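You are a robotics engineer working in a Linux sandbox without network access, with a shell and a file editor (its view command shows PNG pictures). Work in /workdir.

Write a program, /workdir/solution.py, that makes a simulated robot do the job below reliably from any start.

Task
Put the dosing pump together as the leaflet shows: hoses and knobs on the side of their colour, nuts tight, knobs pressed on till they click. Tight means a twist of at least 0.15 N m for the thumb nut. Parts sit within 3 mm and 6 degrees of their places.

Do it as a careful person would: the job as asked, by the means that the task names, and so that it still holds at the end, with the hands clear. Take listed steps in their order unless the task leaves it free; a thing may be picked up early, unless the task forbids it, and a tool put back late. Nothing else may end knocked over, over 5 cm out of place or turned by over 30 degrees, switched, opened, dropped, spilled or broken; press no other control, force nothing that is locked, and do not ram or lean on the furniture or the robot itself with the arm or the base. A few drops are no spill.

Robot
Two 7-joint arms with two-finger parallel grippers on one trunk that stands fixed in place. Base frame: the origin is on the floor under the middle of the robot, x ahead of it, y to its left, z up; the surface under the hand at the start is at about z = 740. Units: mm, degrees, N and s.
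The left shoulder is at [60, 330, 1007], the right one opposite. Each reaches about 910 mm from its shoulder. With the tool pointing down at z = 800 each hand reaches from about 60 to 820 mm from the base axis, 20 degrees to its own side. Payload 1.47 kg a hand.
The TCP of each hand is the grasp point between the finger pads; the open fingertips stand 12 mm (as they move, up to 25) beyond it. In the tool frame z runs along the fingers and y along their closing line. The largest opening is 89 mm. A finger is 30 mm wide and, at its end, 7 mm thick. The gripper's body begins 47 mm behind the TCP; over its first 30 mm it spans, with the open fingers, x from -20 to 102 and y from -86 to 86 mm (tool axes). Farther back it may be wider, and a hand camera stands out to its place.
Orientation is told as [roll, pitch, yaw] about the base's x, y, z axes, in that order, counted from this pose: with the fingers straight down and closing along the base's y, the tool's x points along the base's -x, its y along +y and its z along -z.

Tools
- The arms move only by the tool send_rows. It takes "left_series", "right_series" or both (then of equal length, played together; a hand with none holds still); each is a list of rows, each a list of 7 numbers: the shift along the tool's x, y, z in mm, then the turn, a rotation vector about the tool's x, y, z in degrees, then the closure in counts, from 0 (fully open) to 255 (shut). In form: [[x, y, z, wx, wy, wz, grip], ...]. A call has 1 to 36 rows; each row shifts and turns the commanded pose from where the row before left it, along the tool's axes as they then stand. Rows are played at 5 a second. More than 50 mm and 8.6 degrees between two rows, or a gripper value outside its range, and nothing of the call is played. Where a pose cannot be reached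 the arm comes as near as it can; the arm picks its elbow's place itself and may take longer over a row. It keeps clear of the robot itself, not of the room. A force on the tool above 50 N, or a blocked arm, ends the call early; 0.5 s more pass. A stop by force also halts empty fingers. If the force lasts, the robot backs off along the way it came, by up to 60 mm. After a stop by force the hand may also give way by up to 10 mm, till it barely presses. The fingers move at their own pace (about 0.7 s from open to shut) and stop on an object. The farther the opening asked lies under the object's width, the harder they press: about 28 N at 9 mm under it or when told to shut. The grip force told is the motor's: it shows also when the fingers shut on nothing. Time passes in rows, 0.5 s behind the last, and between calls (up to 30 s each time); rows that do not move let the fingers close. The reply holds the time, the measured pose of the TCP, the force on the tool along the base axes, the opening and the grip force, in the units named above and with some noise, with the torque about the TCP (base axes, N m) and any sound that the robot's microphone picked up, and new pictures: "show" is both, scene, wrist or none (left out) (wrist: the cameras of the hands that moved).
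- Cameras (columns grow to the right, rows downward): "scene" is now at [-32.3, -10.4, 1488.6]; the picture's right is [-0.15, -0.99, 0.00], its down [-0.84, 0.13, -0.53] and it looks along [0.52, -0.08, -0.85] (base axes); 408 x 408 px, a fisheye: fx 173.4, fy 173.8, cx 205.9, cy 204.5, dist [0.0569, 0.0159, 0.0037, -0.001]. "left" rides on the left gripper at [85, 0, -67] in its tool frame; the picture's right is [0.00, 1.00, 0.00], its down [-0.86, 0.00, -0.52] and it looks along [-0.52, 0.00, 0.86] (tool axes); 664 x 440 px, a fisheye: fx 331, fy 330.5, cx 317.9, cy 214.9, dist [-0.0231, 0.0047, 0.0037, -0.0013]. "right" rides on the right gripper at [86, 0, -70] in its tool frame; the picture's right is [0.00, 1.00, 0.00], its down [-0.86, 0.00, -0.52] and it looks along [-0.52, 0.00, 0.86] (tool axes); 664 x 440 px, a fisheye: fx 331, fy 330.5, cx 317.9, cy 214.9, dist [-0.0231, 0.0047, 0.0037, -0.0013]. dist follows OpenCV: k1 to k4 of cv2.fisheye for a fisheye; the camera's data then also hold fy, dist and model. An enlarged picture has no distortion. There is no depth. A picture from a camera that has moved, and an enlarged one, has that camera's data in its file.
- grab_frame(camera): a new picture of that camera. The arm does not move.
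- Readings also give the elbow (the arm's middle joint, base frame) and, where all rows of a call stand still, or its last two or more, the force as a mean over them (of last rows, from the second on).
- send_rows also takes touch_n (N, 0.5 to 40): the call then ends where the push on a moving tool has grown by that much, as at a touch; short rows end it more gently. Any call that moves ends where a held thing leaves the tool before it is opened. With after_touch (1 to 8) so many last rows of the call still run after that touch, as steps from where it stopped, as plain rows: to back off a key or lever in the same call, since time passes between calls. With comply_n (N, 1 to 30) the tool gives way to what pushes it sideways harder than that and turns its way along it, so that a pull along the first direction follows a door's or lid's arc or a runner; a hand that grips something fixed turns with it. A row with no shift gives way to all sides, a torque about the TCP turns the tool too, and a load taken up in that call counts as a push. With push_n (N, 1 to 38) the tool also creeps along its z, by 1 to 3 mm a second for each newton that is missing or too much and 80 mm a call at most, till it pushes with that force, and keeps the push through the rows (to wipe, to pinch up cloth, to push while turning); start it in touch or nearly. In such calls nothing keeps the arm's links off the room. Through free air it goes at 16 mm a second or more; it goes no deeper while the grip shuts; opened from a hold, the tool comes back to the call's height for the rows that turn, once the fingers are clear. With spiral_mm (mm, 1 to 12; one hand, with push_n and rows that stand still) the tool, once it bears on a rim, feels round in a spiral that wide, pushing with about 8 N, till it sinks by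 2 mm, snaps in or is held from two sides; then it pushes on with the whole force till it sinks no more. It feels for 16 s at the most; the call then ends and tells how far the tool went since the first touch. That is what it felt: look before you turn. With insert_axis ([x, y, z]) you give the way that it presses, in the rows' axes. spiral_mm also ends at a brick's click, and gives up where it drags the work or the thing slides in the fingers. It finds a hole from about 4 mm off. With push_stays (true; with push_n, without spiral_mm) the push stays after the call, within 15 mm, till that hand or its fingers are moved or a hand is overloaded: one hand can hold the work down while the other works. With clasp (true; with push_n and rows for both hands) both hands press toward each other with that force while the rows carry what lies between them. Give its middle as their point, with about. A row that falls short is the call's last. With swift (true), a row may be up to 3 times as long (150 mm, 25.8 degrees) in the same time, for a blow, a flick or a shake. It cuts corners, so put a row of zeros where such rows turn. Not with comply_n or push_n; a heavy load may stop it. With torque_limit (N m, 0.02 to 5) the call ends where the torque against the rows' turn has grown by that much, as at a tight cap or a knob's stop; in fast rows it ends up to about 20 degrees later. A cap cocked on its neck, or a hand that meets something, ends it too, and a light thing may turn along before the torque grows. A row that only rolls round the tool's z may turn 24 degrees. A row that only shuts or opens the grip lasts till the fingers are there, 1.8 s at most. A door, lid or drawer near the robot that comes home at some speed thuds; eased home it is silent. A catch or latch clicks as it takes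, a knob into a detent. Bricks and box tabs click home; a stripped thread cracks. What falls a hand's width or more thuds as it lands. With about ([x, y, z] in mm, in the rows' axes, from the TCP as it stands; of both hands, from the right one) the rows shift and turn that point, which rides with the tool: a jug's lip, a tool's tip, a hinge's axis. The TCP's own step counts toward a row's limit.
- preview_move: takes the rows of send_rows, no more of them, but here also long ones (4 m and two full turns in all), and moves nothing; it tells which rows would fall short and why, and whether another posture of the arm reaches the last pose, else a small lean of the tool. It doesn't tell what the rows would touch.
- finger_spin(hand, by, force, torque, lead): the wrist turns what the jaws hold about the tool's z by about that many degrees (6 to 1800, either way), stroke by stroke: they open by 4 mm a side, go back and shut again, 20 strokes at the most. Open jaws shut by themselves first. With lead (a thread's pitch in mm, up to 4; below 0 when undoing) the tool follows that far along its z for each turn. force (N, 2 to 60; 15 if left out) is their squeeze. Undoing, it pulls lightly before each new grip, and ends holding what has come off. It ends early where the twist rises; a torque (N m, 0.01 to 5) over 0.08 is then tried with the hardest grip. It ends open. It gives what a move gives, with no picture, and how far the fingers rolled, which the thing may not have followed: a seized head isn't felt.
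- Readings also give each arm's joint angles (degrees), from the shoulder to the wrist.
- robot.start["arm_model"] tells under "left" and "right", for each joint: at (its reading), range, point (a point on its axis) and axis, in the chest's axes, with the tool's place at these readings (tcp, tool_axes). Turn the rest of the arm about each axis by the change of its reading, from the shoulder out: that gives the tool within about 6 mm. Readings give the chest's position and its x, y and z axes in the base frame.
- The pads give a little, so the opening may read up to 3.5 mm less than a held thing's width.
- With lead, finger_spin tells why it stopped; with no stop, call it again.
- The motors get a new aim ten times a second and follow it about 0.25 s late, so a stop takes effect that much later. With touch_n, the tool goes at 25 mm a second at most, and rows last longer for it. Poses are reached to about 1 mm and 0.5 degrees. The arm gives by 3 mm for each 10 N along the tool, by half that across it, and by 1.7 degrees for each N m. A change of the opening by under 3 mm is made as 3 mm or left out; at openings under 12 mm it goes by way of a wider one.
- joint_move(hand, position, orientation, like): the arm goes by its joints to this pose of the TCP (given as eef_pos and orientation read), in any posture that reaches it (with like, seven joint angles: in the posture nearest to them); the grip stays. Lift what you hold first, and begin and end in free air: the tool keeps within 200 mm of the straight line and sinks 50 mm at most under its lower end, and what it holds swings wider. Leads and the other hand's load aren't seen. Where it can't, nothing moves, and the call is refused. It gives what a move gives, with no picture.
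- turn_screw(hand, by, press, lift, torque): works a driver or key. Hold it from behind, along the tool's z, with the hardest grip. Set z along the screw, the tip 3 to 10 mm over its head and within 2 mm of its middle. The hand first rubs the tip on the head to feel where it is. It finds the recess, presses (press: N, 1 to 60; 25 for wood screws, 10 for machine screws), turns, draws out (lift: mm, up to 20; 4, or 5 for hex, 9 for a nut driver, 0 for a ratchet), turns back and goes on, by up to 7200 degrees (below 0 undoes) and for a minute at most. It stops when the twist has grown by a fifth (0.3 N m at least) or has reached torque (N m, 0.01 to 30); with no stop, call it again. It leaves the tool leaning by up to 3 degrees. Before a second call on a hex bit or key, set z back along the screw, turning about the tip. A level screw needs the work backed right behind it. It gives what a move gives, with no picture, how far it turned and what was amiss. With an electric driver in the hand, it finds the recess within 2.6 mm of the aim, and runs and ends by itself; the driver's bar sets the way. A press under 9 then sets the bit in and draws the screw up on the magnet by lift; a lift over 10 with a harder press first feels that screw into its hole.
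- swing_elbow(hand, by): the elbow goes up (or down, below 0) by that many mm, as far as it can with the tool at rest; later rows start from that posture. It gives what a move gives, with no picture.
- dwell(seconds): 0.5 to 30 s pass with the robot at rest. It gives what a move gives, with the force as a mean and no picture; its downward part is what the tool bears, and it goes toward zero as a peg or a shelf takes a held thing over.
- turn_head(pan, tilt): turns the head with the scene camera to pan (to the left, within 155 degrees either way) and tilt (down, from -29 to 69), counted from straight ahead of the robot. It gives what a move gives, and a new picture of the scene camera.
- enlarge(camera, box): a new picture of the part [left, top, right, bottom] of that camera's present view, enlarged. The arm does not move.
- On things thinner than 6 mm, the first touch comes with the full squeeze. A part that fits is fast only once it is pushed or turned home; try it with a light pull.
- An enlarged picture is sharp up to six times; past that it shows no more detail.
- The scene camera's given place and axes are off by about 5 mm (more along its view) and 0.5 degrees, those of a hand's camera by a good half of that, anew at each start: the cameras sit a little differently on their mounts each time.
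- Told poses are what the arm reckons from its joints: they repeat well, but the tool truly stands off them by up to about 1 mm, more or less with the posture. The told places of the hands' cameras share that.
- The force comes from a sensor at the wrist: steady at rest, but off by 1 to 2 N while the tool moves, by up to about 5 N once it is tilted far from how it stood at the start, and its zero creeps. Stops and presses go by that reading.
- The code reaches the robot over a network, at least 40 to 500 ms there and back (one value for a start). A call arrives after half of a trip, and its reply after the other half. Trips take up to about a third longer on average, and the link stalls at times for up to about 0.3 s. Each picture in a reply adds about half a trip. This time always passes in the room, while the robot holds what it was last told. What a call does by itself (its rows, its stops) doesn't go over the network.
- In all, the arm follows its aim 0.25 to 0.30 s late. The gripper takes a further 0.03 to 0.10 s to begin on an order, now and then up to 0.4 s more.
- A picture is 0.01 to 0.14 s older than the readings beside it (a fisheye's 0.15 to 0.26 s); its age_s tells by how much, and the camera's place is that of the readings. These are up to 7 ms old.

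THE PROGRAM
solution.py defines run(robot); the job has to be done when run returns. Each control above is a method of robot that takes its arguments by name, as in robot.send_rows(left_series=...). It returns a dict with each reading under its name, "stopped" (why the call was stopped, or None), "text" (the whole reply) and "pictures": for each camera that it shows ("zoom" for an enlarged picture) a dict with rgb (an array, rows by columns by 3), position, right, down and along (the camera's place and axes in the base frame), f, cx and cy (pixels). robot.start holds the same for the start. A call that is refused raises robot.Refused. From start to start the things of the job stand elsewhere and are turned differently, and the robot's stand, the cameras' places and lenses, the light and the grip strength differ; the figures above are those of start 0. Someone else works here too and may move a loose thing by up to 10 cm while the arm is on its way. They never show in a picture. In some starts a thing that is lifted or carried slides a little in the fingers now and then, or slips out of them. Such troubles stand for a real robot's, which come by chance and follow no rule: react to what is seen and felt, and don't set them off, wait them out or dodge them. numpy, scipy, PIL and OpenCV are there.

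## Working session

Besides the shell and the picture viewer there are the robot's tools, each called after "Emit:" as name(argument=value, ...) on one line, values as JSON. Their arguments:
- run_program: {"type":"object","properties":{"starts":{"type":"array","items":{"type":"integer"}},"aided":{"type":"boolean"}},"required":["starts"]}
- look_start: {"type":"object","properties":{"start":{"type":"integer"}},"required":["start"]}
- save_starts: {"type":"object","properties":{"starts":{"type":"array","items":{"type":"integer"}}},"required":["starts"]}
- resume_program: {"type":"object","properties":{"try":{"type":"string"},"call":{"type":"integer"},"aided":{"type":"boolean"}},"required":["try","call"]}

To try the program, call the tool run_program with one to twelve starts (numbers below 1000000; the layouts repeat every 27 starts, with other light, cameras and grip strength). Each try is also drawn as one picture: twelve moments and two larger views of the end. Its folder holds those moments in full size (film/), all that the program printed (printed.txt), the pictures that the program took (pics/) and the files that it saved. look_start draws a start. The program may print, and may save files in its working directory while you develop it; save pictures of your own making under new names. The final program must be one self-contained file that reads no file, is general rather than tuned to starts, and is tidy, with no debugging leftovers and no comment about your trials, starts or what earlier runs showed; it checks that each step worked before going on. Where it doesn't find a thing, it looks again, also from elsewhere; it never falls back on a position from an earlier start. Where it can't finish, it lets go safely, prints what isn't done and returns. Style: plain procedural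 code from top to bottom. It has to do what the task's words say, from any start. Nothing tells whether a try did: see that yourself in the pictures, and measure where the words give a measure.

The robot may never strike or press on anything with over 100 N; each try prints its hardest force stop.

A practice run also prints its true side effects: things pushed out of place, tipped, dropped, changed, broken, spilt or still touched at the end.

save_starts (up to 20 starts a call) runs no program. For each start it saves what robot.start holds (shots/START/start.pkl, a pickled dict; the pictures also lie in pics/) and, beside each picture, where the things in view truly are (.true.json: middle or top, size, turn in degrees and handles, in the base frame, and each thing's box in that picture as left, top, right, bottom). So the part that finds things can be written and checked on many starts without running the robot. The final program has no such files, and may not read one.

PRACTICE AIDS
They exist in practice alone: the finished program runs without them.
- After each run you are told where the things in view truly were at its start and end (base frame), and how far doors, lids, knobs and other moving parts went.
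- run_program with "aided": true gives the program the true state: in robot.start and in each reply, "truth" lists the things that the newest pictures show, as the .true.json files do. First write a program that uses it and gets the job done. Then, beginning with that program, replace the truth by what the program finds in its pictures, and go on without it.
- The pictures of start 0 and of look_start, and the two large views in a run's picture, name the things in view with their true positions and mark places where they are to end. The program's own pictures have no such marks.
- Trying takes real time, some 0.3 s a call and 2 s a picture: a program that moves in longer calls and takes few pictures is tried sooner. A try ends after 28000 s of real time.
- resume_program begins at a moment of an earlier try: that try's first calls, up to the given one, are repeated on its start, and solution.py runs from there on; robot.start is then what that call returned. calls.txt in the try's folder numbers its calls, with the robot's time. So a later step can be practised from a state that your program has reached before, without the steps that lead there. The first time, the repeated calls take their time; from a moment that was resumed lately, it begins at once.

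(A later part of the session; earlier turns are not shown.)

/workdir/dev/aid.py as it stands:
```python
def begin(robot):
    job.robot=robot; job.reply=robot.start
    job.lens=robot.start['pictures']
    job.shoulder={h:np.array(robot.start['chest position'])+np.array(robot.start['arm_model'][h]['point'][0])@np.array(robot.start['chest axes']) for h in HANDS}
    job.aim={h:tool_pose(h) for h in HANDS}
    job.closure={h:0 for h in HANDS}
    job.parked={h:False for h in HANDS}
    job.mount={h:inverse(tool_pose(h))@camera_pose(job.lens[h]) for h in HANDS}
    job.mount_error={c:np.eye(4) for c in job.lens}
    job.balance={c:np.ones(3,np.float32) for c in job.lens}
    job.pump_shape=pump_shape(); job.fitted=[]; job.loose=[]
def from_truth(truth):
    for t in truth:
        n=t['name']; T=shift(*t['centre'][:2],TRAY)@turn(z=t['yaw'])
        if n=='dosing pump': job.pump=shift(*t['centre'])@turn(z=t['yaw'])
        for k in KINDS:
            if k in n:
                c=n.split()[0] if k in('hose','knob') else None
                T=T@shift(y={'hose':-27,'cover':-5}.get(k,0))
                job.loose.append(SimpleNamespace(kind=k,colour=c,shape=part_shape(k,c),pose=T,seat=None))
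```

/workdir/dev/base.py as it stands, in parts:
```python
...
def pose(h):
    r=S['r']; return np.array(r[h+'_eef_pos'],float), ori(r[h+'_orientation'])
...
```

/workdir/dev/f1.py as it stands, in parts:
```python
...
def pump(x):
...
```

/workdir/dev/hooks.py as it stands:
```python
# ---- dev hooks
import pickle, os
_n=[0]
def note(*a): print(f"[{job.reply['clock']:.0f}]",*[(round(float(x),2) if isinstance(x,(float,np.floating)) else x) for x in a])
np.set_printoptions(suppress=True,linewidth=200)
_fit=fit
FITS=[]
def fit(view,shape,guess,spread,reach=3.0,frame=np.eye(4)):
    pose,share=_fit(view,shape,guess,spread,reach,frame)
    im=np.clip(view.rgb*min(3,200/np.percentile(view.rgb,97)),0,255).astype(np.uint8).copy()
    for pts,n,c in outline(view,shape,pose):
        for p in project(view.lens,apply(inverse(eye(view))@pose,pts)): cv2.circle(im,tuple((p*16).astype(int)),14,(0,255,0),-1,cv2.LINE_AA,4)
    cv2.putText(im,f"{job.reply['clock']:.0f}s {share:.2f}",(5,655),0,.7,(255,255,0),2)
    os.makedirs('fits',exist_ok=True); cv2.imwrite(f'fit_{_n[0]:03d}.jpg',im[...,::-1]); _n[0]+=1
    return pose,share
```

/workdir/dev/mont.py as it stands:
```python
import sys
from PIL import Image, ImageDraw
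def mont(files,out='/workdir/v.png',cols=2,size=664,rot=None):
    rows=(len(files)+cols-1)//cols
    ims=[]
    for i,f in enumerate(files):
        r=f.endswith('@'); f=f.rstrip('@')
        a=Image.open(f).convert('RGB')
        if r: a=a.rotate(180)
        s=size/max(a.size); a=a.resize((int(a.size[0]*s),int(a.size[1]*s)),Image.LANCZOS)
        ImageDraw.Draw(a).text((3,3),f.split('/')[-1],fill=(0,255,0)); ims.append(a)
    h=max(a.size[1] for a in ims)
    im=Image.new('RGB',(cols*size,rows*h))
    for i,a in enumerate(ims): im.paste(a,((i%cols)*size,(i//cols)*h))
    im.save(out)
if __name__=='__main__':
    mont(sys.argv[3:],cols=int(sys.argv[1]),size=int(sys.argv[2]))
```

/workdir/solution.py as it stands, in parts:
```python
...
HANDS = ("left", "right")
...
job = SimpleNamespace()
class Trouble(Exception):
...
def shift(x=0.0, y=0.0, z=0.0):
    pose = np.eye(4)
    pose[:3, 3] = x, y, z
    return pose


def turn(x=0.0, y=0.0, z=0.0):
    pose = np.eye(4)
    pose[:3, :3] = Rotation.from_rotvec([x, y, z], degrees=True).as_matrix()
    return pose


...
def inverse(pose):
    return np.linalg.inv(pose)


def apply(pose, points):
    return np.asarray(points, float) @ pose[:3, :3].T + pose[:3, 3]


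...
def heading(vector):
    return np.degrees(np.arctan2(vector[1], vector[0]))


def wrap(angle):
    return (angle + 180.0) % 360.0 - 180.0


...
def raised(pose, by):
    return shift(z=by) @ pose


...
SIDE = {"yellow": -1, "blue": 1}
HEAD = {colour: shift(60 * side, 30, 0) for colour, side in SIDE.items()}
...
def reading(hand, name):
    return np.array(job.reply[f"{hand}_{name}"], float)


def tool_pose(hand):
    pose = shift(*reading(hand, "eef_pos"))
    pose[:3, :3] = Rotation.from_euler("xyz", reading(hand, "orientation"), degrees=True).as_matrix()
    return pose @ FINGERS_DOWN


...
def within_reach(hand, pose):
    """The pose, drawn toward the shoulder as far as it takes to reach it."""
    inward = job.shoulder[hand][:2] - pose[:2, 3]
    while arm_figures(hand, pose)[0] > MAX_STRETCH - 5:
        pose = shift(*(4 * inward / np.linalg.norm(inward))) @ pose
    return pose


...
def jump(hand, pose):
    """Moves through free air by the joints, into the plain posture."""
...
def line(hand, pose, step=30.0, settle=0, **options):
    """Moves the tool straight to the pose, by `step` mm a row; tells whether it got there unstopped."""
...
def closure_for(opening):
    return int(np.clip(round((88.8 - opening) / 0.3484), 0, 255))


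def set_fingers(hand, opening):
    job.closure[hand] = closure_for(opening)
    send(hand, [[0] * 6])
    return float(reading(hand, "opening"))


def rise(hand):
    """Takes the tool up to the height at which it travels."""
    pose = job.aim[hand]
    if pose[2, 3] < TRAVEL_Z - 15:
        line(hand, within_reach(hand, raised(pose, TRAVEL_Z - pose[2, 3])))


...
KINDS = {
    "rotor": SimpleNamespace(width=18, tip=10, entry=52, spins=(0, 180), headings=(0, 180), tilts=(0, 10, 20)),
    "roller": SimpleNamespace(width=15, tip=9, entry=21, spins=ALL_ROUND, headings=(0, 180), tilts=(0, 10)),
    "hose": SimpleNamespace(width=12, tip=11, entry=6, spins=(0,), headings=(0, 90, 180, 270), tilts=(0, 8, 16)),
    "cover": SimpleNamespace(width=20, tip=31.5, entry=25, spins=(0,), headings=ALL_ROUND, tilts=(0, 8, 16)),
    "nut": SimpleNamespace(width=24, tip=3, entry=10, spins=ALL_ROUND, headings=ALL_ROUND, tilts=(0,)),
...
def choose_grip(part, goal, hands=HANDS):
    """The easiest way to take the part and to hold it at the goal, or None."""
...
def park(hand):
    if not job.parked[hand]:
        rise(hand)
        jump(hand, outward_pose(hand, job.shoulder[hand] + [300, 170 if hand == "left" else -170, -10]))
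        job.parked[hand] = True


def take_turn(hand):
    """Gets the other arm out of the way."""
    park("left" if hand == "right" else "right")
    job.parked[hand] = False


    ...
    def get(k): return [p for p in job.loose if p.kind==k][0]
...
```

Emit:
run_program(starts=[4,16,11], aided=true)

```text
start 4: the program ran to its end; ended at 190 s after 105 calls; force stops 0; side effects: none; picture: runs/011_start4/film.png
truly, at the start (base frame, mm): dosing pump middle [540.0, -33.0, 792.0], turned 86.0 degrees; pump rotor middle [515.0, 170.0, 756.0], turned -90.0 degrees; pump roller middle [495.0, 235.0, 753.0], turned -90.0 degrees; pump roller middle [545.0, 235.0, 753.0], turned -90.0 degrees; yellow pump hose middle [632.0, 185.0, 755.0], turned -90.0 degrees; pump cover middle [635.0, 300.0, 765.0], turned -90.0 degrees; pump rotor middle [515.0, -250.0, 756.0], turned -90.0 degrees; pump roller middle [495.0, -315.0, 753.0], turned -90.0 degrees; pump roller middle [545.0, -315.0, 753.0], turned -90.0 degrees; blue pump hose middle [632.0, -265.0, 755.0], turned -90.0 degrees; pump cover middle [635.0, -380.0, 765.0], turned -90.0 degrees; thumb nut middle [500.0, 285.0, 750.0], turned -90.0 degrees; yellow speed knob middle [535.0, 335.0, 753.0], turned -90.0 degrees; thumb nut middle [500.0, -365.0, 750.0], turned -90.0 degrees; blue speed knob middle [535.0, -415.0, 753.0], turned -90.0 degrees; brown detergent tray middle [580.0, 245.0, 746.0], turned -90.0 degrees
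truly, at the end (base frame, mm): dosing pump middle [540.0, -33.0, 792.0], turned 86.0 degrees; pump rotor middle [515.0, 170.0, 756.0], turned -90.0 degrees; pump roller middle [495.0, 235.0, 753.0], turned -90.0 degrees; pump roller middle [545.0, 235.0, 753.0], turned -90.0 degrees; yellow pump hose middle [632.0, 185.0, 755.0], turned -90.0 degrees; pump cover middle [635.0, 300.0, 765.0], turned -90.0 degrees; pump rotor middle [515.0, -250.0, 756.0], turned -90.0 degrees; pump roller middle [495.0, -315.0, 753.0], turned -90.0 degrees; pump roller middle [545.0, -315.0, 753.0], turned -90.0 degrees; blue pump hose middle [632.0, -265.0, 755.0], turned -90.0 degrees; pump cover middle [510.0, 30.0, 813.0], turned 86.0 degrees; thumb nut middle [500.0, 285.0, 750.0], turned -90.0 degrees; yellow speed knob middle [535.0, 335.0, 753.0], turned -90.0 degrees; thumb nut middle [514.0, 29.0, 845.0], turned 69.0 degrees; blue speed knob middle [604.0, -10.0, 801.0], turned -51.0 degrees; brown detergent tray middle [580.0, 245.0, 746.0], turned -90.0 degrees
d 7 151.3 19.87 0.0 [ 0.6 -0.1  1.8] [-0.01  0.01  0.01] []
[121] twist 7.5 [ 60.3  28.  -26.2  96.8  14.4  57.8 151.3] ["right joints allow a turn about the tool's z of: [50.0, -360.0]"]
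[126] back 13 -142.9 0.0 [0.1 0.1 0.1] [-0.01  0.02  0.  ] []
[128] fwd 12 129.8 18.17 0.0 [ 0.3 -0.3 -0.2] [0.04 0.05 0.  ] []
[128] twist 7.5 [ 55.6  26.9 -20.2  97.5  10.9  56.6 129.8] ["right joints allow a turn about the tool's z of: [50.0, -340.0]"]
[133] back 12 -143.0 0.0 [0.1 0.  0. ] [-0.01  0.03  0.  ] []
[136] fwd 12 129.1 16.77 0.0 [-0.1  0.2  0. ] [-0.04 -0.01  0.01] []
[136] twist 7.5 [ 56.2  27.1 -21.   97.6  11.7  56.5 129.1] ["right joints allow a turn about the tool's z of: [50.0, -340.0]"]
[141] back 12 -142.3 0.0 [ 0.2  0.  -0.1] [0.01 0.04 0.01] []
[144] fwd 12 128.7 15.37 0.0 [ 0.   0.1 -0.1] [-0.02  0.01  0.  ] []
[144] twist 7.5 [ 57.3  27.4 -22.3  97.6  12.2  56.5 128.7] ["right joints allow a turn about the tool's z of: [50.0, -340.0]"]
[149] back 12 -142.8 0.0 [ 0.1  0.2 -0.2] [-0.03  0.02  0.01] []
[152] fwd 12 129.3 14.97 0.0 [0.3 0.5 0.1] [-0.06  0.03  0.01] []
[152] twist 7.5 [ 56.   27.2 -20.6  97.7  11.3  56.3 129.3] ["right joints allow a turn about the tool's z of: [70.0, -340.0]"]
[156] back 12 -142.9 0.0 [0.2 0.2 0. ] [-0.02  0.03  0.  ] []
[159] fwd 12 129.0 14.77 0.0 [ 0.  -1.8  3. ] [-0.07  0.01  0.01] []
[159] twist 7.5 [ 56.9  27.4 -21.9  97.7  12.1  56.2 129. ] ["right joints allow a turn about the tool's z of: [70.0, -340.0]"]
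[164] back 12 -142.4 0.0 [-0.9  1.3  2.1] [ 0.    0.04 -0.02] []
[167] fwd 12 128.8 13.87 0.0 [ 1.6 -1.7  3.9] [-0.08 -0.02  0.03] []
[167] twist 7.5 [ 57.9  27.8 -23.   97.6  12.4  56.4 128.8] ["right joints allow a turn about the tool's z of: [70.0, -340.0]"]
[172] back 12 -142.3 0.0 [-0.5  0.8  2.8] [ 0.04  0.07 -0.01] []
[176] fwd 12 129.2 13.27 0.0 [ 1.8 -3.1  4.6] [-0.12  0.03  0.04] []
[178] spin 0.2 ['fingers rolled: 0.0', 'strokes: 0', 'stopped: the jaws are shut, and hold nothing'] 13.37 [0.01 0.01 0.  ]
[180] spin 0.3 ['fingers rolled: 0.0', 'strokes: 0', 'stopped: the jaws are shut, and hold nothing'] 13.37 [ 0.   -0.01  0.01]
[182] spin 0.45 ['fingers rolled: 0.0', 'strokes: 0', 'stopped: the jaws are shut, and hold nothing'] 13.37 [0.   0.   0.01]
[184] spin 0.7 ['fingers rolled: 0.0', 'strokes: 0', 'stopped: the jaws are shut, and hold nothing'] 13.37 [0.01 0.02 0.01]
[186] spin 1.0 ['fingers rolled: 0.0', 'strokes: 0', 'stopped: the jaws are shut, and hold nothing'] 13.37 [0.01 0.01 0.01]

start 16: the program ran to its end; ended at 275 s after 105 calls; force stops 0; side effects: none; picture: runs/011_start16/film.png
truly, at the start (base frame, mm): dosing pump middle [541.0, -14.0, 792.0], turned 161.0 degrees; pump rotor middle [525.0, 221.0, 756.0], turned -85.0 degrees; pump roller middle [500.0, 284.0, 753.0], turned -85.0 degrees; pump roller middle [550.0, 288.0, 753.0], turned -85.0 degrees; yellow pump hose middle [641.0, 245.0, 755.0], turned -85.0 degrees; pump cover middle [634.0, 360.0, 765.0], turned -85.0 degrees; pump rotor middle [533.0, -212.0, 756.0], turned -99.0 degrees; pump roller middle [503.0, -273.0, 753.0], turned -99.0 degrees; pump roller middle [552.0, -281.0, 753.0], turned -99.0 degrees; blue pump hose middle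 [646.0, -245.0, 755.0], turned -99.0 degrees; pump cover middle [631.0, -359.0, 765.0], turned -99.0 degrees; thumb nut middle [501.0, 334.0, 750.0], turned -85.0 degrees; yellow speed knob middle [532.0, 387.0, 753.0], turned -85.0 degrees; thumb nut middle [500.0, -323.0, 750.0], turned -99.0 degrees; blue speed knob middle [527.0, -378.0, 753.0], turned -99.0 degrees; brown rinse aid tray middle [585.0, -296.0, 746.0], turned -99.0 degrees
truly, at the end (base frame, mm): dosing pump middle [540.0, -14.0, 792.0], turned 162.0 degrees; pump rotor middle [525.0, 221.0, 756.0], turned -85.0 degrees; pump roller middle [500.0, 284.0, 753.0], turned -85.0 degrees; pump roller middle [550.0, 288.0, 753.0], turned -85.0 degrees; yellow pump hose middle [641.0, 245.0, 755.0], turned -85.0 degrees; pump cover middle [634.0, 360.0, 765.0], turned -85.0 degrees; pump rotor middle [533.0, -212.0, 756.0], turned -99.0 degrees; pump roller middle [503.0, -273.0, 753.0], turned -99.0 degrees; pump roller middle [552.0, -281.0, 753.0], turned -99.0 degrees; blue pump hose middle [646.0, -245.0, 755.0], turned -99.0 degrees; pump cover middle [472.0, -27.0, 813.0], turned 159.0 degrees; thumb nut middle [501.0, 334.0, 750.0], turned -85.0 degrees; yellow speed knob middle [532.0, 387.0, 753.0], turned -85.0 degrees; thumb nut middle [474.0, -23.0, 840.0], turned -83.0 degrees; blue speed knob middle [572.0, -328.0, 753.0], turned -98.0 degrees; brown rinse aid tray middle [585.0, -296.0, 746.0], turned -99.0 degrees
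01  0.  ] []
[125] fwd 12 135.4 4.18 24.8 [-0.8 -1.1  2. ] [-0.07 -0.01  0.01] []
[125] twist 5.2 [ 50.4  15.8 -14.7 115.    5.1  49.7 135.4] ["right joints allow a turn about the tool's z of: [40.0, -320.0]"]
[129] back 12 -144.1 24.5 [-0.8 -1.1  1.5] [0.03 0.01 0.01] []
[133] fwd 13 158.1 3.28 24.5 [-0.4  0.2  0.4] [-0.03 -0.01  0.02] []
[133] twist 5.2 [ 53.6  16.3 -18.2 114.8   6.6  49.9 158.1] ["right joints allow a turn about the tool's z of: [20.0, -360.0]"]
[137] back 13 -144.4 24.8 [ 0.1 -0.2  0.1] [-0.04 -0.04  0.02] []
[140] fwd 13 158.1 1.68 24.8 [-0.5  0.  -0.1] [-0.04 -0.04 -0.02] []
[140] twist 5.2 [ 53.9  16.4 -18.4 115.1   6.7  49.3 158.1] ["right joints allow a turn about the tool's z of: [20.0, -360.0]"]
[145] back 13 -144.0 24.8 [-0.6 -0.7  1.6] [-0.03 -0.01  0.  ] []
[148] fwd 12 134.6 0.68 24.8 [-1.4  0.1  2.2] [-0.05  0.    0.01] []
[148] twist 5.2 [ 51.2  16.3 -15.6 115.1   6.1  49.3 134.6] ["right joints allow a turn about the tool's z of: [40.0, -320.0]"]
[152] back 12 -144.1 24.8 [-0.5 -0.2  0.1] [-0.04 -0.01  0.03] []
[155] fwd 13 157.7 -1.12 24.8 [-2.   1.  -0.1] [-0.03 -0.1   0.  ] []
[155] twist 5.2 [ 54.8  16.8 -19.4 115.1   7.2  49.2 157.7] ["right joints allow a turn about the tool's z of: [20.0, -360.0]"]
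[160] back 13 -143.5 24.8 [ 2.9  0.7 -0.2] [ 0.11 -0.04 -0.01] []
[163] fwd 12 135.1 -2.12 24.8 [0.2 2.8 0.1] [0.   0.05 0.03] []
[163] twist 5.2 [ 51.7  16.4 -16.  115.5   6.   48.5 135.1] ["right joints allow a turn about the tool's z of: [40.0, -320.0]"]
[167] back 12 -143.6 24.8 [-0.4 -0.5 -0.1] [ 0.01  0.03 -0.01] []
[170] fwd 12 51.0 -2.92 24.5 [-0.5  0.3  0.1] [-0.09 -0.03 -0.1 ] ['stopped in row 10 (right hand): the torque grew by the amount asked; the commanded pose is now the measured one']
[181] spin 0.2 ['fingers rolled: 1.0', 'strokes: 2', 'stopped: the twist at the wrist rose to the torque asked for'] -3.02 [-0.02 -0.01 -0.01]
[193] spin 0.3 ['fingers rolled: 1.0', 'strokes: 2', 'stopped: the twist at the wrist rose to the torque asked for'] -3.52 [-0.02  0.01  0.  ]
[220] spin 0.45 ['fingers rolled: 128.0', 'strokes: 4', 'stopped: the twist at the wrist rose to the torque asked for'] -4.32 [-0.02  0.    0.01]
[247] spin 0.7 ['fingers rolled: 122.0', 'strokes: 4', 'stopped: it turns too hard, or the strokes slip, at about 0.50 N m'] -4.02 [-0.05 -0.03  0.  ]
[272] spin 1.0 ['fingers rolled: 152.0', 'strokes: 4', 'stopped: it turns too hard, or the strokes slip, at about 0.50 N m'] -4.52 [-0.02 -0.02  0.  ]

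start 11: the program ran to its end; ended at 355 s after 105 calls; force stops 0; side effects: none; picture: runs/011_start11/film.png
truly, at the start (base frame, mm): dosing pump middle [499.0, -37.0, 792.0], turned -164.0 degrees; pump rotor middle [529.0, 159.0, 756.0], turned -80.0 degrees; pump roller middle [497.0, 219.0, 753.0], turned -80.0 degrees; pump roller middle [547.0, 228.0, 753.0], turned -80.0 degrees; yellow pump hose middle [642.0, 194.0, 755.0], turned -80.0 degrees; pump cover middle [624.0, 308.0, 765.0], turned -80.0 degrees; pump rotor middle [527.0, -244.0, 756.0], turned -99.0 degrees; pump roller middle [497.0, -305.0, 753.0], turned -99.0 degrees; pump roller middle [547.0, -313.0, 753.0], turned -99.0 degrees; blue pump hose middle [641.0, -277.0, 755.0], turned -99.0 degrees; pump cover middle [625.0, -391.0, 765.0], turned -99.0 degrees; thumb nut middle [493.0, 269.0, 750.0], turned -80.0 degrees; yellow speed knob middle [519.0, 325.0, 753.0], turned -80.0 degrees; thumb nut middle [494.0, -355.0, 750.0], turned -99.0 degrees; blue speed knob middle [521.0, -410.0, 753.0], turned -99.0 degrees; brown detergent tray middle [579.0, 244.0, 746.0], turned -80.0 degrees
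truly, at the end (base frame, mm): dosing pump middle [498.0, -38.0, 792.0], turned -164.0 degrees; pump rotor middle [529.0, 159.0, 756.0], turned -80.0 degrees; pump roller middle [497.0, 219.0, 753.0], turned -80.0 degrees; pump roller middle [547.0, 228.0, 753.0], turned -80.0 degrees; yellow pump hose middle [642.0, 194.0, 755.0], turned -80.0 degrees; pump cover middle [624.0, 308.0, 765.0], turned -80.0 degrees; pump rotor middle [527.0, -244.0, 756.0], turned -99.0 degrees; pump roller middle [497.0, -305.0, 753.0], turned -99.0 degrees; pump roller middle [547.0, -313.0, 753.0], turned -99.0 degrees; blue pump hose middle [641.0, -277.0, 755.0], turned -99.0 degrees; pump cover middle [450.0, -87.0, 813.0], turned -162.0 degrees; thumb nut middle [493.0, 269.0, 750.0], turned -80.0 degrees; yellow speed knob middle [519.0, 325.0, 753.0], turned -80.0 degrees; thumb nut middle [449.0, -83.0, 840.0], turned -99.0 degrees; blue speed knob middle [455.0, 14.0, 801.0], turned -41.0 degrees; brown rinse aid tray middle [580.0, -328.0, 746.0], turned -99.0 degrees
127.6  -0.8  45.7 165.1] ["right joints allow a turn about the tool's z of: [10.0, -340.0]"]
[135] back 13 -144.7 24.8 [1.  1.9 0.6] [-0.16  0.11  0.01] []
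[138] fwd 13 164.9 -0.42 24.8 [-0.6  0.1  4. ] [-0.06  0.03  0.02] []
[138] twist 3.75 [ 26.7   6.7   5.8 127.6  -0.7  45.8 164.9] ["right joints allow a turn about the tool's z of: [10.0, -340.0]"]
[143] back 13 -144.8 24.4 [1.1 1.6 0.2] [-0.15  0.04 -0.02] []
[146] fwd 13 165.0 -2.62 24.4 [0.4 1.3 0.4] [-0.07  0.08 -0.03] []
[146] twist 3.75 [ 26.7   6.9   5.8 127.7  -0.8  45.3 165. ] ["right joints allow a turn about the tool's z of: [10.0, -340.0]"]
[151] back 13 -144.1 24.4 [1.2 1.4 0.5] [-0.1   0.1   0.01] []
[155] fwd 13 164.8 -3.82 24.4 [0.2 0.5 1.2] [-0.08  0.06 -0.02] []
[155] twist 3.75 [ 26.9   6.9   5.6 127.9  -0.9  45.1 164.8] ["right joints allow a turn about the tool's z of: [10.0, -340.0]"]
[159] back 13 -144.1 24.8 [ 0.7 -0.1  0.3] [-0.07  0.14 -0.01] []
[163] fwd 13 165.1 -4.52 24.8 [ 0.2 -0.3  3.5] [-0.06  0.12 -0.01] []
[163] twist 3.75 [ 27.3   7.1   5.1 127.8  -0.8  45.1 165.1] ["right joints allow a turn about the tool's z of: [10.0, -340.0]"]
[168] back 13 -144.0 23.9 [1.1 0.5 0.5] [-0.07  0.17 -0.01] []
[171] fwd 12 141.2 -6.32 23.9 [0.8 0.5 0.2] [-0.09  0.12  0.01] []
[171] twist 3.75 [ 25.9   7.3   6.5 127.8  -1.1  44.9 141.2] ["right joints allow a turn about the tool's z of: [30.0, -320.0]"]
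[175] back 12 -143.7 24.8 [ 0.5 -0.6  1. ] [0.  0.1 0. ] []
[179] fwd 12 140.8 -7.52 24.8 [0.1 0.1 0.6] [-0.06  0.08  0.01] []
[179] twist 3.75 [ 26.    7.3   6.3 128.2  -0.9  44.5 140.8] ["right joints allow a turn about the tool's z of: [30.0, -320.0]"]
[183] back 12 -143.5 24.4 [0.5 0.5 0.9] [-0.17  0.12  0.01] []
[185] fwd 12 23.7 -8.12 24.4 [-0.3  0.1  1.9] [-0.17 -0.01 -0.08] ['stopped in row 8 (right hand): the torque grew by the amount asked; the commanded pose is now the measured one']
[198] spin 0.2 ['fingers rolled: 7.0', 'strokes: 2', 'stopped: the twist at the wrist rose to the torque asked for'] -8.12 [-0.12  0.08  0.  ]
[224] spin 0.3 ['fingers rolled: 153.0', 'strokes: 4', 'stopped: the twist at the wrist rose to the torque asked for'] -7.82 [-0.1   0.1   0.01]
[251] spin 0.45 ['fingers rolled: 279.0', 'strokes: 4', 'stopped: it turns too hard, or the strokes slip, at about 0.27 N m'] -8.42 [-0.07  0.15  0.  ]
[302] spin 0.7 ['fingers rolled: 720.0', 'strokes: 5'] -9.92 [-0.06  0.1   0.01]
[351] spin 1.0 ['fingers rolled: 720.0', 'strokes: 5'] -10.82 [-0.05  0.1   0.02]
```

```bash
ls -la --time-style=full-iso /workdir/runs
```

```text
total 52
drwxr-xr-x 13 agent agent 4096 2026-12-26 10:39:32.828953903 +0000 .
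drwxr-xr-x  8 agent agent 4096 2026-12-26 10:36:51.124947083 +0000 ..
drwxr-xr-x  3 agent agent 4096 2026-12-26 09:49:06.028826238 +0000 002_start1
drwxr-xr-x  4 agent agent 4096 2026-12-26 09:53:57.680838539 +0000 004_start0
drwxr-xr-x  4 agent agent 4096 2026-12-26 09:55:31.584842500 +0000 005_start0
drwxr-xr-x  4 agent agent 4096 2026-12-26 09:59:28.780852505 +0000 006_start0
drwxr-xr-x  4 agent agent 4096 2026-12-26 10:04:09.692864353 +0000 007_start0
drwxr-xr-x  4 agent agent 4096 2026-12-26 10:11:46.956883640 +0000 008_start12
drwxr-xr-x  4 agent agent 4096 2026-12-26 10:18:20.268900229 +0000 009_start5
drwxr-xr-x  5 agent agent 4096 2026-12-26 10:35:37.884943994 +0000 010_start5
drwxr-xr-x  5 agent agent 4096 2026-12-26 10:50:29.444981598 +0000 011_start11
drwxr-xr-x  5 agent agent 4096 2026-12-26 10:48:08.616975659 +0000 011_start16
drwxr-xr-x  5 agent agent 4096 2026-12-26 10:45:18.948968502 +0000 011_start4
```

```bash
cd /workdir; for s in 4 16 11; do echo == $s; grep -v twist runs/011_start$s/printed.txt | head -36 | cut -c1-220; done
```

```text
== 4
[26] calib right [ 0.86  0.79 -2.95  0.19 -0.1  -0.17  0.09  0.29 -0.03 -0.08  0.01 -0.26] 2.69
[30] part knob [ 534.9 -415.4  743.6] [ 0.  0. 50.] 0.21
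[36] grip 21.6 27.6 [0.1 0.  0.1]
[42] held knob [-4.96  0.34  3.82] [ 1.17  0.76 -0.  ] 0.77
[42] pump [0.13 0.21 0.27] [-0.03  0.04  0.05] 0.92
[47] knob 6 True 5.44 [ 0.5  0.3 -0.2] []
[48] knob 4 True 3.54 [0.2 0.2 0. ] []
[50] knob 2 True 1.34 [0.1 0.  0.1] []
[51] knob 0 True 0.34 [0.1 0.  1.5] []
[53] knob -2 True 0.34 [-0.4 -0.3  3.5] []
[54] knob -4 True 0.24 [-0.6 -0.8  6.1] []
[55] knob -6 True 0.24 [-2.2 -1.7  8.9] []
[57] knob -9 True 0.04 [-4.4 -3.2 13.4] []
[59] knob -12 True -0.56 [-6.2 -4.2 17.1] []
[60] knob -15 True -2.56 [-7.5 -5.  18.7] ['heard: snap']
[65] == install cover None right 0 [  -0.   -0. -160.] 0.9
[70] part cover [ 630.  -380.5  745. ] [  0.   0. -90.] 0.71
[76] grip 19.6 28.0 [0.1 0.  0.5]
[83] held cover [0.78 0.68 0.11] [-0.19  0.6   0.11] 0.51
[83] pump [-0.02 -0.25 -0.25] [-0.05 -0.06 -0.02] 0.88
[90] lower -3 True [ 1.03 -0.66  1.06] [-1.5 -1.1  6.3] [-0.09  0.14 -0.01] []
[96] pump [0.01 0.14 0.36] [-0.07 -0.04  0.02] 0.82
[96] seat cover [ 0.64 -0.4   0.88] [0.14 0.28 0.27] 0.63
[100] part nut [ 499.9 -365.1  743.7] [ 0.  0. 30.] 0.43
[107] grip 24.4 27.9 [0.1 0.  0. ]
[113] held nut [0. 0. 0.] [ 0. -0.  0.] 0.0
[113] pump [-0.13 -0.26 -0.22] [-0.13 -0.02 -0.06] 0.8
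[117] lower 0 False [ 1.78 -1.84 20.87] [0.  0.1 1. ] [-0.02  0.    0.01] []
[118] [0.  0.3 0.8] [-0.03  0.02  0.01]
[121] fwd 7 151.3 19.87 0.0 [ 0.6 -0.1  1.8] [-0.01  0.01  0.01] []
[126] back 13 -142.9 0.0 [0.1 0.1 0.1] [-0.01  0.02  0.  ] []
[128] fwd 12 129.8 18.17 0.0 [ 0.3 -0.3 -0.2] [0.04 0.05 0.  ] []
[133] back 12 -143.0 0.0 [0.1 0.  0. ] [-0.01  0.03  0.  ] []
[136] fwd 12 129.1 16.77 0.0 [-0.1  0.2  0. ] [-0.04 -0.01  0.01] []
[141] back 12 -142.3 0.0 [ 0.2  0.  -0.1] [0.01 0.04 0.01] []
[144] fwd 12 128.7 15.37 0.0 [ 0.   0.1 -0.1] [-0.02  0.01  0.  ] []
== 16
[25] calib right [ 0.62  4.43  1.38  0.13 -0.06  0.01  0.4  -0.31  0.02  0.13  0.    0.47] 5.07
[31] part knob [ 527.  -378.7  743.6] [  0.   0. 121.] 0.23
[37] grip 0.0 22.7 [0.  0.2 0.2]
[43] held knob [0. 0. 0.] [0. 0. 0.] 0.0
[43] pump [0.06 0.39 0.25] [-0.08  0.08  0.04] 0.86
[48] knob 6 True 5.95 [0. 0. 0.] []
[49] knob 4 True 4.15 [-0.1  0.   0.7] []
[50] knob 2 True 4.15 [-1.1 -1.   3.6] []
[52] knob 0 True 4.15 [-2.3 -1.9  6.5] []
[53] knob -2 True 4.15 [-3.2 -1.8  9.3] []
[54] knob -4 True 4.15 [-4.6 -3.1 12.5] []
[56] knob -6 True 4.15 [-5.8 -4.1 15.6] []
[57] knob -9 True 4.05 [-6.5 -5.6 19.7] []
[59] knob -12 True 4.05 [-8.6 -7.3 24.5] []
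[61] knob -15 True 3.95 [-10.   -7.6  28.6] []
[65] == install cover None right 0 [  0.   0. -20.] 1.0
[68] part cover [ 626.4 -358.1  745.2] [ -0.   -0.  -99.1] 0.79
[74] grip 19.5 27.7 [0.1 0.1 0.2]
[81] held cover [-0.83  0.56  1.42] [ 0.53  0.01 -0.42] 0.65
[81] pump [-0.01 -0.33  0.01] [ 0.1  -0.    0.04] 0.84
[88] lower -3 False [-0.33 -0.18  1.49] [-0.2 -0.1  0.4] [-0.03 -0.02  0.  ] []
[93] pump [-0.05  0.43 -0.32] [ 0.09  0.09 -0.1 ] 0.76
[93] seat cover [ 1.4  0.6 -1.2] [ 1.49 -2.17 -1.61] 0.62
[97] part nut [ 499.5 -323.6  743.8] [  0.   0. 121.] 0.49
[103] grip 24.5 28.5 [0.1 0.1 0.2]
[110] held nut [-2.36  0.3   0.97] [ 0.24 -0.16 -0.  ] 0.88
[110] pump [-0.14 -0.29  0.09] [0.21 0.12 0.06] 0.9
[115] lower 0 False [0.15 0.17 5.78] [0.1 0.1 0. ] [-0.04 -0.01  0.  ] []
[116] [-0.1  0.1  0.1] [-0.03 -0.02  0.03]
[118] fwd 7 158.8 5.28 24.5 [-1.1 -2.2  0.7] [-0.04 -0.01  0.02] []
[122] back 13 -143.7 24.8 [ 0.3 -0.1  0.2] [-0.06 -0.01  0.  ] []
[125] fwd 12 135.4 4.18 24.8 [-0.8 -1.1  2. ] [-0.07 -0.01  0.01] []
[129] back 12 -144.1 24.5 [-0.8 -1.1  1.5] [0.03 0.01 0.01] []
[133] fwd 13 158.1 3.28 24.5 [-0.4  0.2  0.4] [-0.03 -0.01  0.02] []
[137] back 13 -144.4 24.8 [ 0.1 -0.2  0.1] [-0.04 -0.04  0.02] []
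[140] fwd 13 158.1 1.68 24.8 [-0.5  0.  -0.1] [-0.04 -0.04 -0.02] []
== 11
[27] calib right [ 2.6  -0.83  4.36  0.03  0.12  0.17  0.06  0.5   0.04 -0.06  0.04  0.12] 3.68
[32] part knob [ 521.4 -411.   743.7] [  0.   0. 141.] 0.23
[38] grip 21.6 22.1 [0.  0.4 0.1]
[47] held knob [-5.18 -0.08  4.32] [ 0.55 -1.47 -0.01] 0.79
[47] pump [0.13 0.02 0.37] [ 0.02  0.   -0.05] 0.81
[52] knob 6 True 6.23 [ 1.1  1.3 -0.1] []
[54] knob 4 True 3.93 [ 0.9  0.7 -0.7] []
[55] knob 2 True 1.63 [0.4 0.8 0.3] []
[56] knob 0 True 0.63 [0.3 0.3 2.7] []
[58] knob -2 True 0.63 [0.  0.9 4.4] []
[60] knob -4 True 0.53 [-0.2 -0.3  8.8] []
[61] knob -6 True 0.43 [-1.  -0.9 10.8] []
[63] knob -9 True -0.07 [-3.  -2.8 15.6] []
[65] knob -12 True -2.47 [-3.8 -3.4 16.2] ['heard: snap']
[66] knob -15 True -2.87 [-5.5 -4.7 21.3] []
[71] == install cover None right 0 [  0.   0. -40.] 0.5
[74] part cover [ 620.6 -391.   745. ] [ -0.   -0.  -98.9] 0.72
[80] grip 19.6 22.2 [0.5 0.7 0.5]
[88] held cover [ 0.98 -0.15  1.15] [0.46 0.83 0.45] 0.55
[88] pump [ 0.02 -0.34 -0.44] [-0.02  0.    0.08] 0.81
[95] lower -3 False [-0.81 -0.56  1.49] [1.  0.9 0.5] [-0.13  0.01 -0.04] []
[101] pump [-0.04  0.09  0.17] [-0.01  0.14 -0.06] 0.78
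[101] seat cover [-3.66  0.09  0.54] [ 0.55  4.73 -0.31] 0.51
[105] part nut [ 493.9 -355.9  743.7] [  0.   0. 161.] 0.53
[112] grip 24.4 22.3 [-0.1  0.1  0.5]
[120] held nut [-2.27 -0.06  0.64] [-1.96  5.4  -0.01] 0.49
[120] pump [-0.23  0.17  0.49] [0.1  0.24 0.01] 0.77
[126] lower 0 True [ 0.3  -0.28  1.88] [-0.2 -0.2  3.5] [-0.12  0.1  -0.01] []
[127] [ 0.  -0.2  3.5] [-0.1   0.12 -0.01]
[129] fwd 7 165.1 1.38 23.9 [-0.3  2.9  4.4] [-0.14  0.11 -0.01] []
[135] back 13 -144.7 24.8 [1.  1.9 0.6] [-0.16  0.11  0.01] []
[138] fwd 13 164.9 -0.42 24.8 [-0.6  0.1  4. ] [-0.06  0.03  0.02] []
[143] back 13 -144.8 24.4 [1.1 1.6 0.2] [-0.15  0.04 -0.02] []
[146] fwd 13 165.0 -2.62 24.4 [0.4 1.3 0.4] [-0.07  0.08 -0.03] []
[151] back 13 -144.1 24.4 [1.2 1.4 0.5] [-0.1   0.1   0.01] []
[155] fwd 13 164.8 -3.82 24.4 [0.2 0.5 1.2] [-0.08  0.06 -0.02] []
```

```bash
cd /workdir; ls runs/011_start4/ runs/011_start4/film runs/011_start11/film | tr '\n' ' '; cut -c1-250 runs/011_start4/calls.txt | sed -n 68,84p; a=runs/011_start4; b=runs/011_start11; python3 dev/mont.py 4 480 $a/fit_0{16,17,18}.jpg $a/film/11* $b/fit_0{15,17,18}.jpg $b/film/11*
```

```text
runs/011_start11/film: 00_0s.png 01_21s.png 02_37s.png 03_55s.png 04_73s.png 05_95s.png 06_107s.png 07_127s.png 08_151s.png 09_183s.png 10_251s.png 11_355s.png  runs/011_start4/: calls.txt film film.png fit_000.jpg fit_001.jpg fit_002.jpg fit_003.jpg fit_004.jpg fit_005.jpg fit_006.jpg fit_007.jpg fit_008.jpg fit_009.jpg fit_010.jpg fit_011.jpg fit_012.jpg fit_013.jpg fit_014.jpg fit_015.jpg fit_016.jpg fit_017.jpg fit_018.jpg fits pics printed.txt solution.py  runs/011_start4/film: 00_0s.png 01_15s.png 02_31s.png 03_42s.png 04_60s.png 05_74s.png 06_96s.png 07_108s.png 08_128s.png 09_144s.png 10_176s.png 11_190s.png 68 100.3 s enlarge
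69 101.6 s send_rows
70 103.0 s send_rows
71 104.8 s send_rows
72 105.6 s send_rows
73 106.6 s send_rows
74 107.7 s send_rows
75 109.3 s send_rows
76 111.7 s joint_move
77 113.1 s send_rows
78 113.2 s enlarge
79 113.3 s enlarge
80 115.1 s send_rows
81 116.7 s send_rows
82 117.8 s dwell
83 120.6 s send_rows
84 125.5 s send_rows
```

View /workdir/v.png

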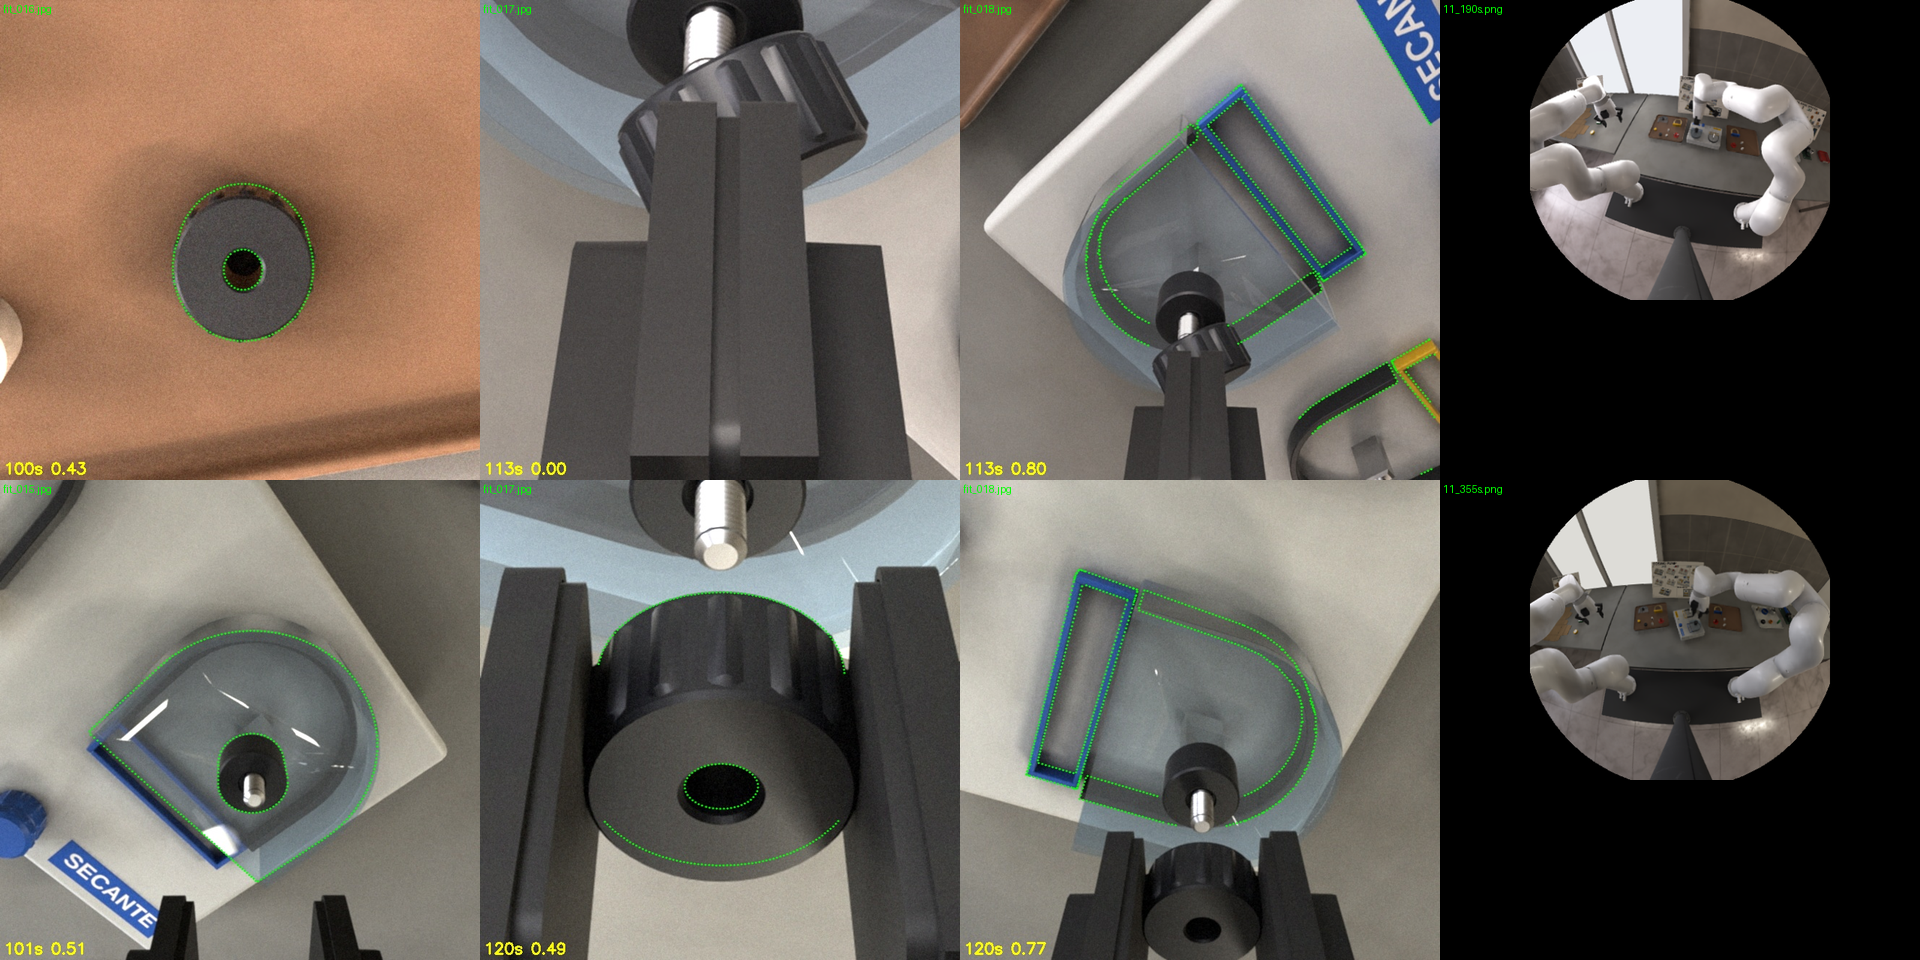

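```bash
cd /workdir; cat >> dev/hooks.py <<'E'
def extra():
    std=('clock','left_','right_','chest','head pan','right joints','left joints')
    return [l for l in job.reply['text'].split('\n') if not l.startswith(std)]
_call=call
def call(tool,**a):
    r=_call(tool,**a)
    if 'left_eef_pos' in r and tool not in('enlarge','grab_frame'):
        e=[l for l in extra() if 'picture' not in l and '.png' not in l]
        if e: note('   >',tool,e)
    return r
E
cat > dev/e8.py <<'E'
def true_of(part,hand,near):
    r=call('grab_frame',camera=hand)
    ts=[t for t in r['truth'] if part.kind in t['name'] and (part.colour or '') in t['name']]
    if not ts: return None
    return min(ts,key=lambda t:np.linalg.norm(np.array(t['centre'])-near))
def log(tag,part,hand):
    T=tool_pose(hand); t=true_of(part,hand,T[:3,3])
    if t is None: note('  ',tag,'unseen',reading(hand,'opening')); return
    note('  ',tag,np.round(apply(inverse(T),t['centre']),0),'yaw',round(wrap(t['yaw']-heading(T[:3,0]))),'tilt',t['tilt'],'open',reading(hand,'opening'),'at',t['centre'])
def run(robot):
    begin(robot); from_truth(robot.start['truth'])
    for h in HANDS: park(h)
    order=list(KINDS)
    for part in sorted(job.loose,key=lambda p:order.index(p.kind)):
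        best=None
        for c in SIDE:
            goal=job.pump@HEAD[c]@shift(z=65-KINDS[part.kind].entry-15)
            w=choose_grip(part,goal)
            if w and (best is None or w.cost<best[0].cost): best=(w,goal)
        if not best: note('skip',part.kind); continue
        way,goal=best; hand=way.hand
        note('==',part.kind,hand,np.round(part.pose[:3,3]))
        take_turn(hand); job.closure[hand]=closure_for(way.width+14)
        for attempt in range(3):
            tool=part.pose@turn(z=way.spin)@way.grip
            rise(hand); jump(hand,within_reach(hand,raised(tool,900-tool[2,3])))
            moved=False
            for h in (900-tool[2,3],60,25,0):
                line(hand,within_reach(hand,raised(tool,h)) if h else tool,step=25 if h else 6,**({} if h else dict(touch_n=6)))
                t=true_of(part,hand,part.pose[:3,3])
                T=shift(*t['centre'][:2],t['foot_top_z'][0]+2*(part.kind=='hose'))@turn(z=t['yaw'])@shift(y={'hose':-27,'cover':-5}.get(part.kind,0))
                if np.linalg.norm(T[:2,3]-part.pose[:2,3])>3:
                    note('MOVED at',round(h),np.round(T[:3,3]-part.pose[:3,3]),t); part.pose=T; moved=True; break
            if not moved: break
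        set_fingers(hand,0); log('grip',part,hand)
        over=raised(goal,KINDS[part.kind].entry+15)@way.grip
        up=within_reach(hand,raised(tool,over[2,3]-tool[2,3]))
        ok=True
        for tag,p,st in (('up',up,25),('over',over,30),('hover',over,0),('back',up,30),('down',raised(tool,3),20)):
            if st: line(hand,p,step=st)
            else: call('dwell',seconds=2)
            log(tag,part,hand)
            if reading(hand,'opening')<way.width-5:
                call('dwell',seconds=2); rise(hand); set_fingers(hand,88); log('LOST',part,hand); ok=False; break
        if ok: set_fingers(hand,way.width+14)
        rise(hand)
E
cat src/[a-y]_*.py dev/hooks.py dev/aid.py dev/e8.py > solution.py
```

```text
(no output)
```

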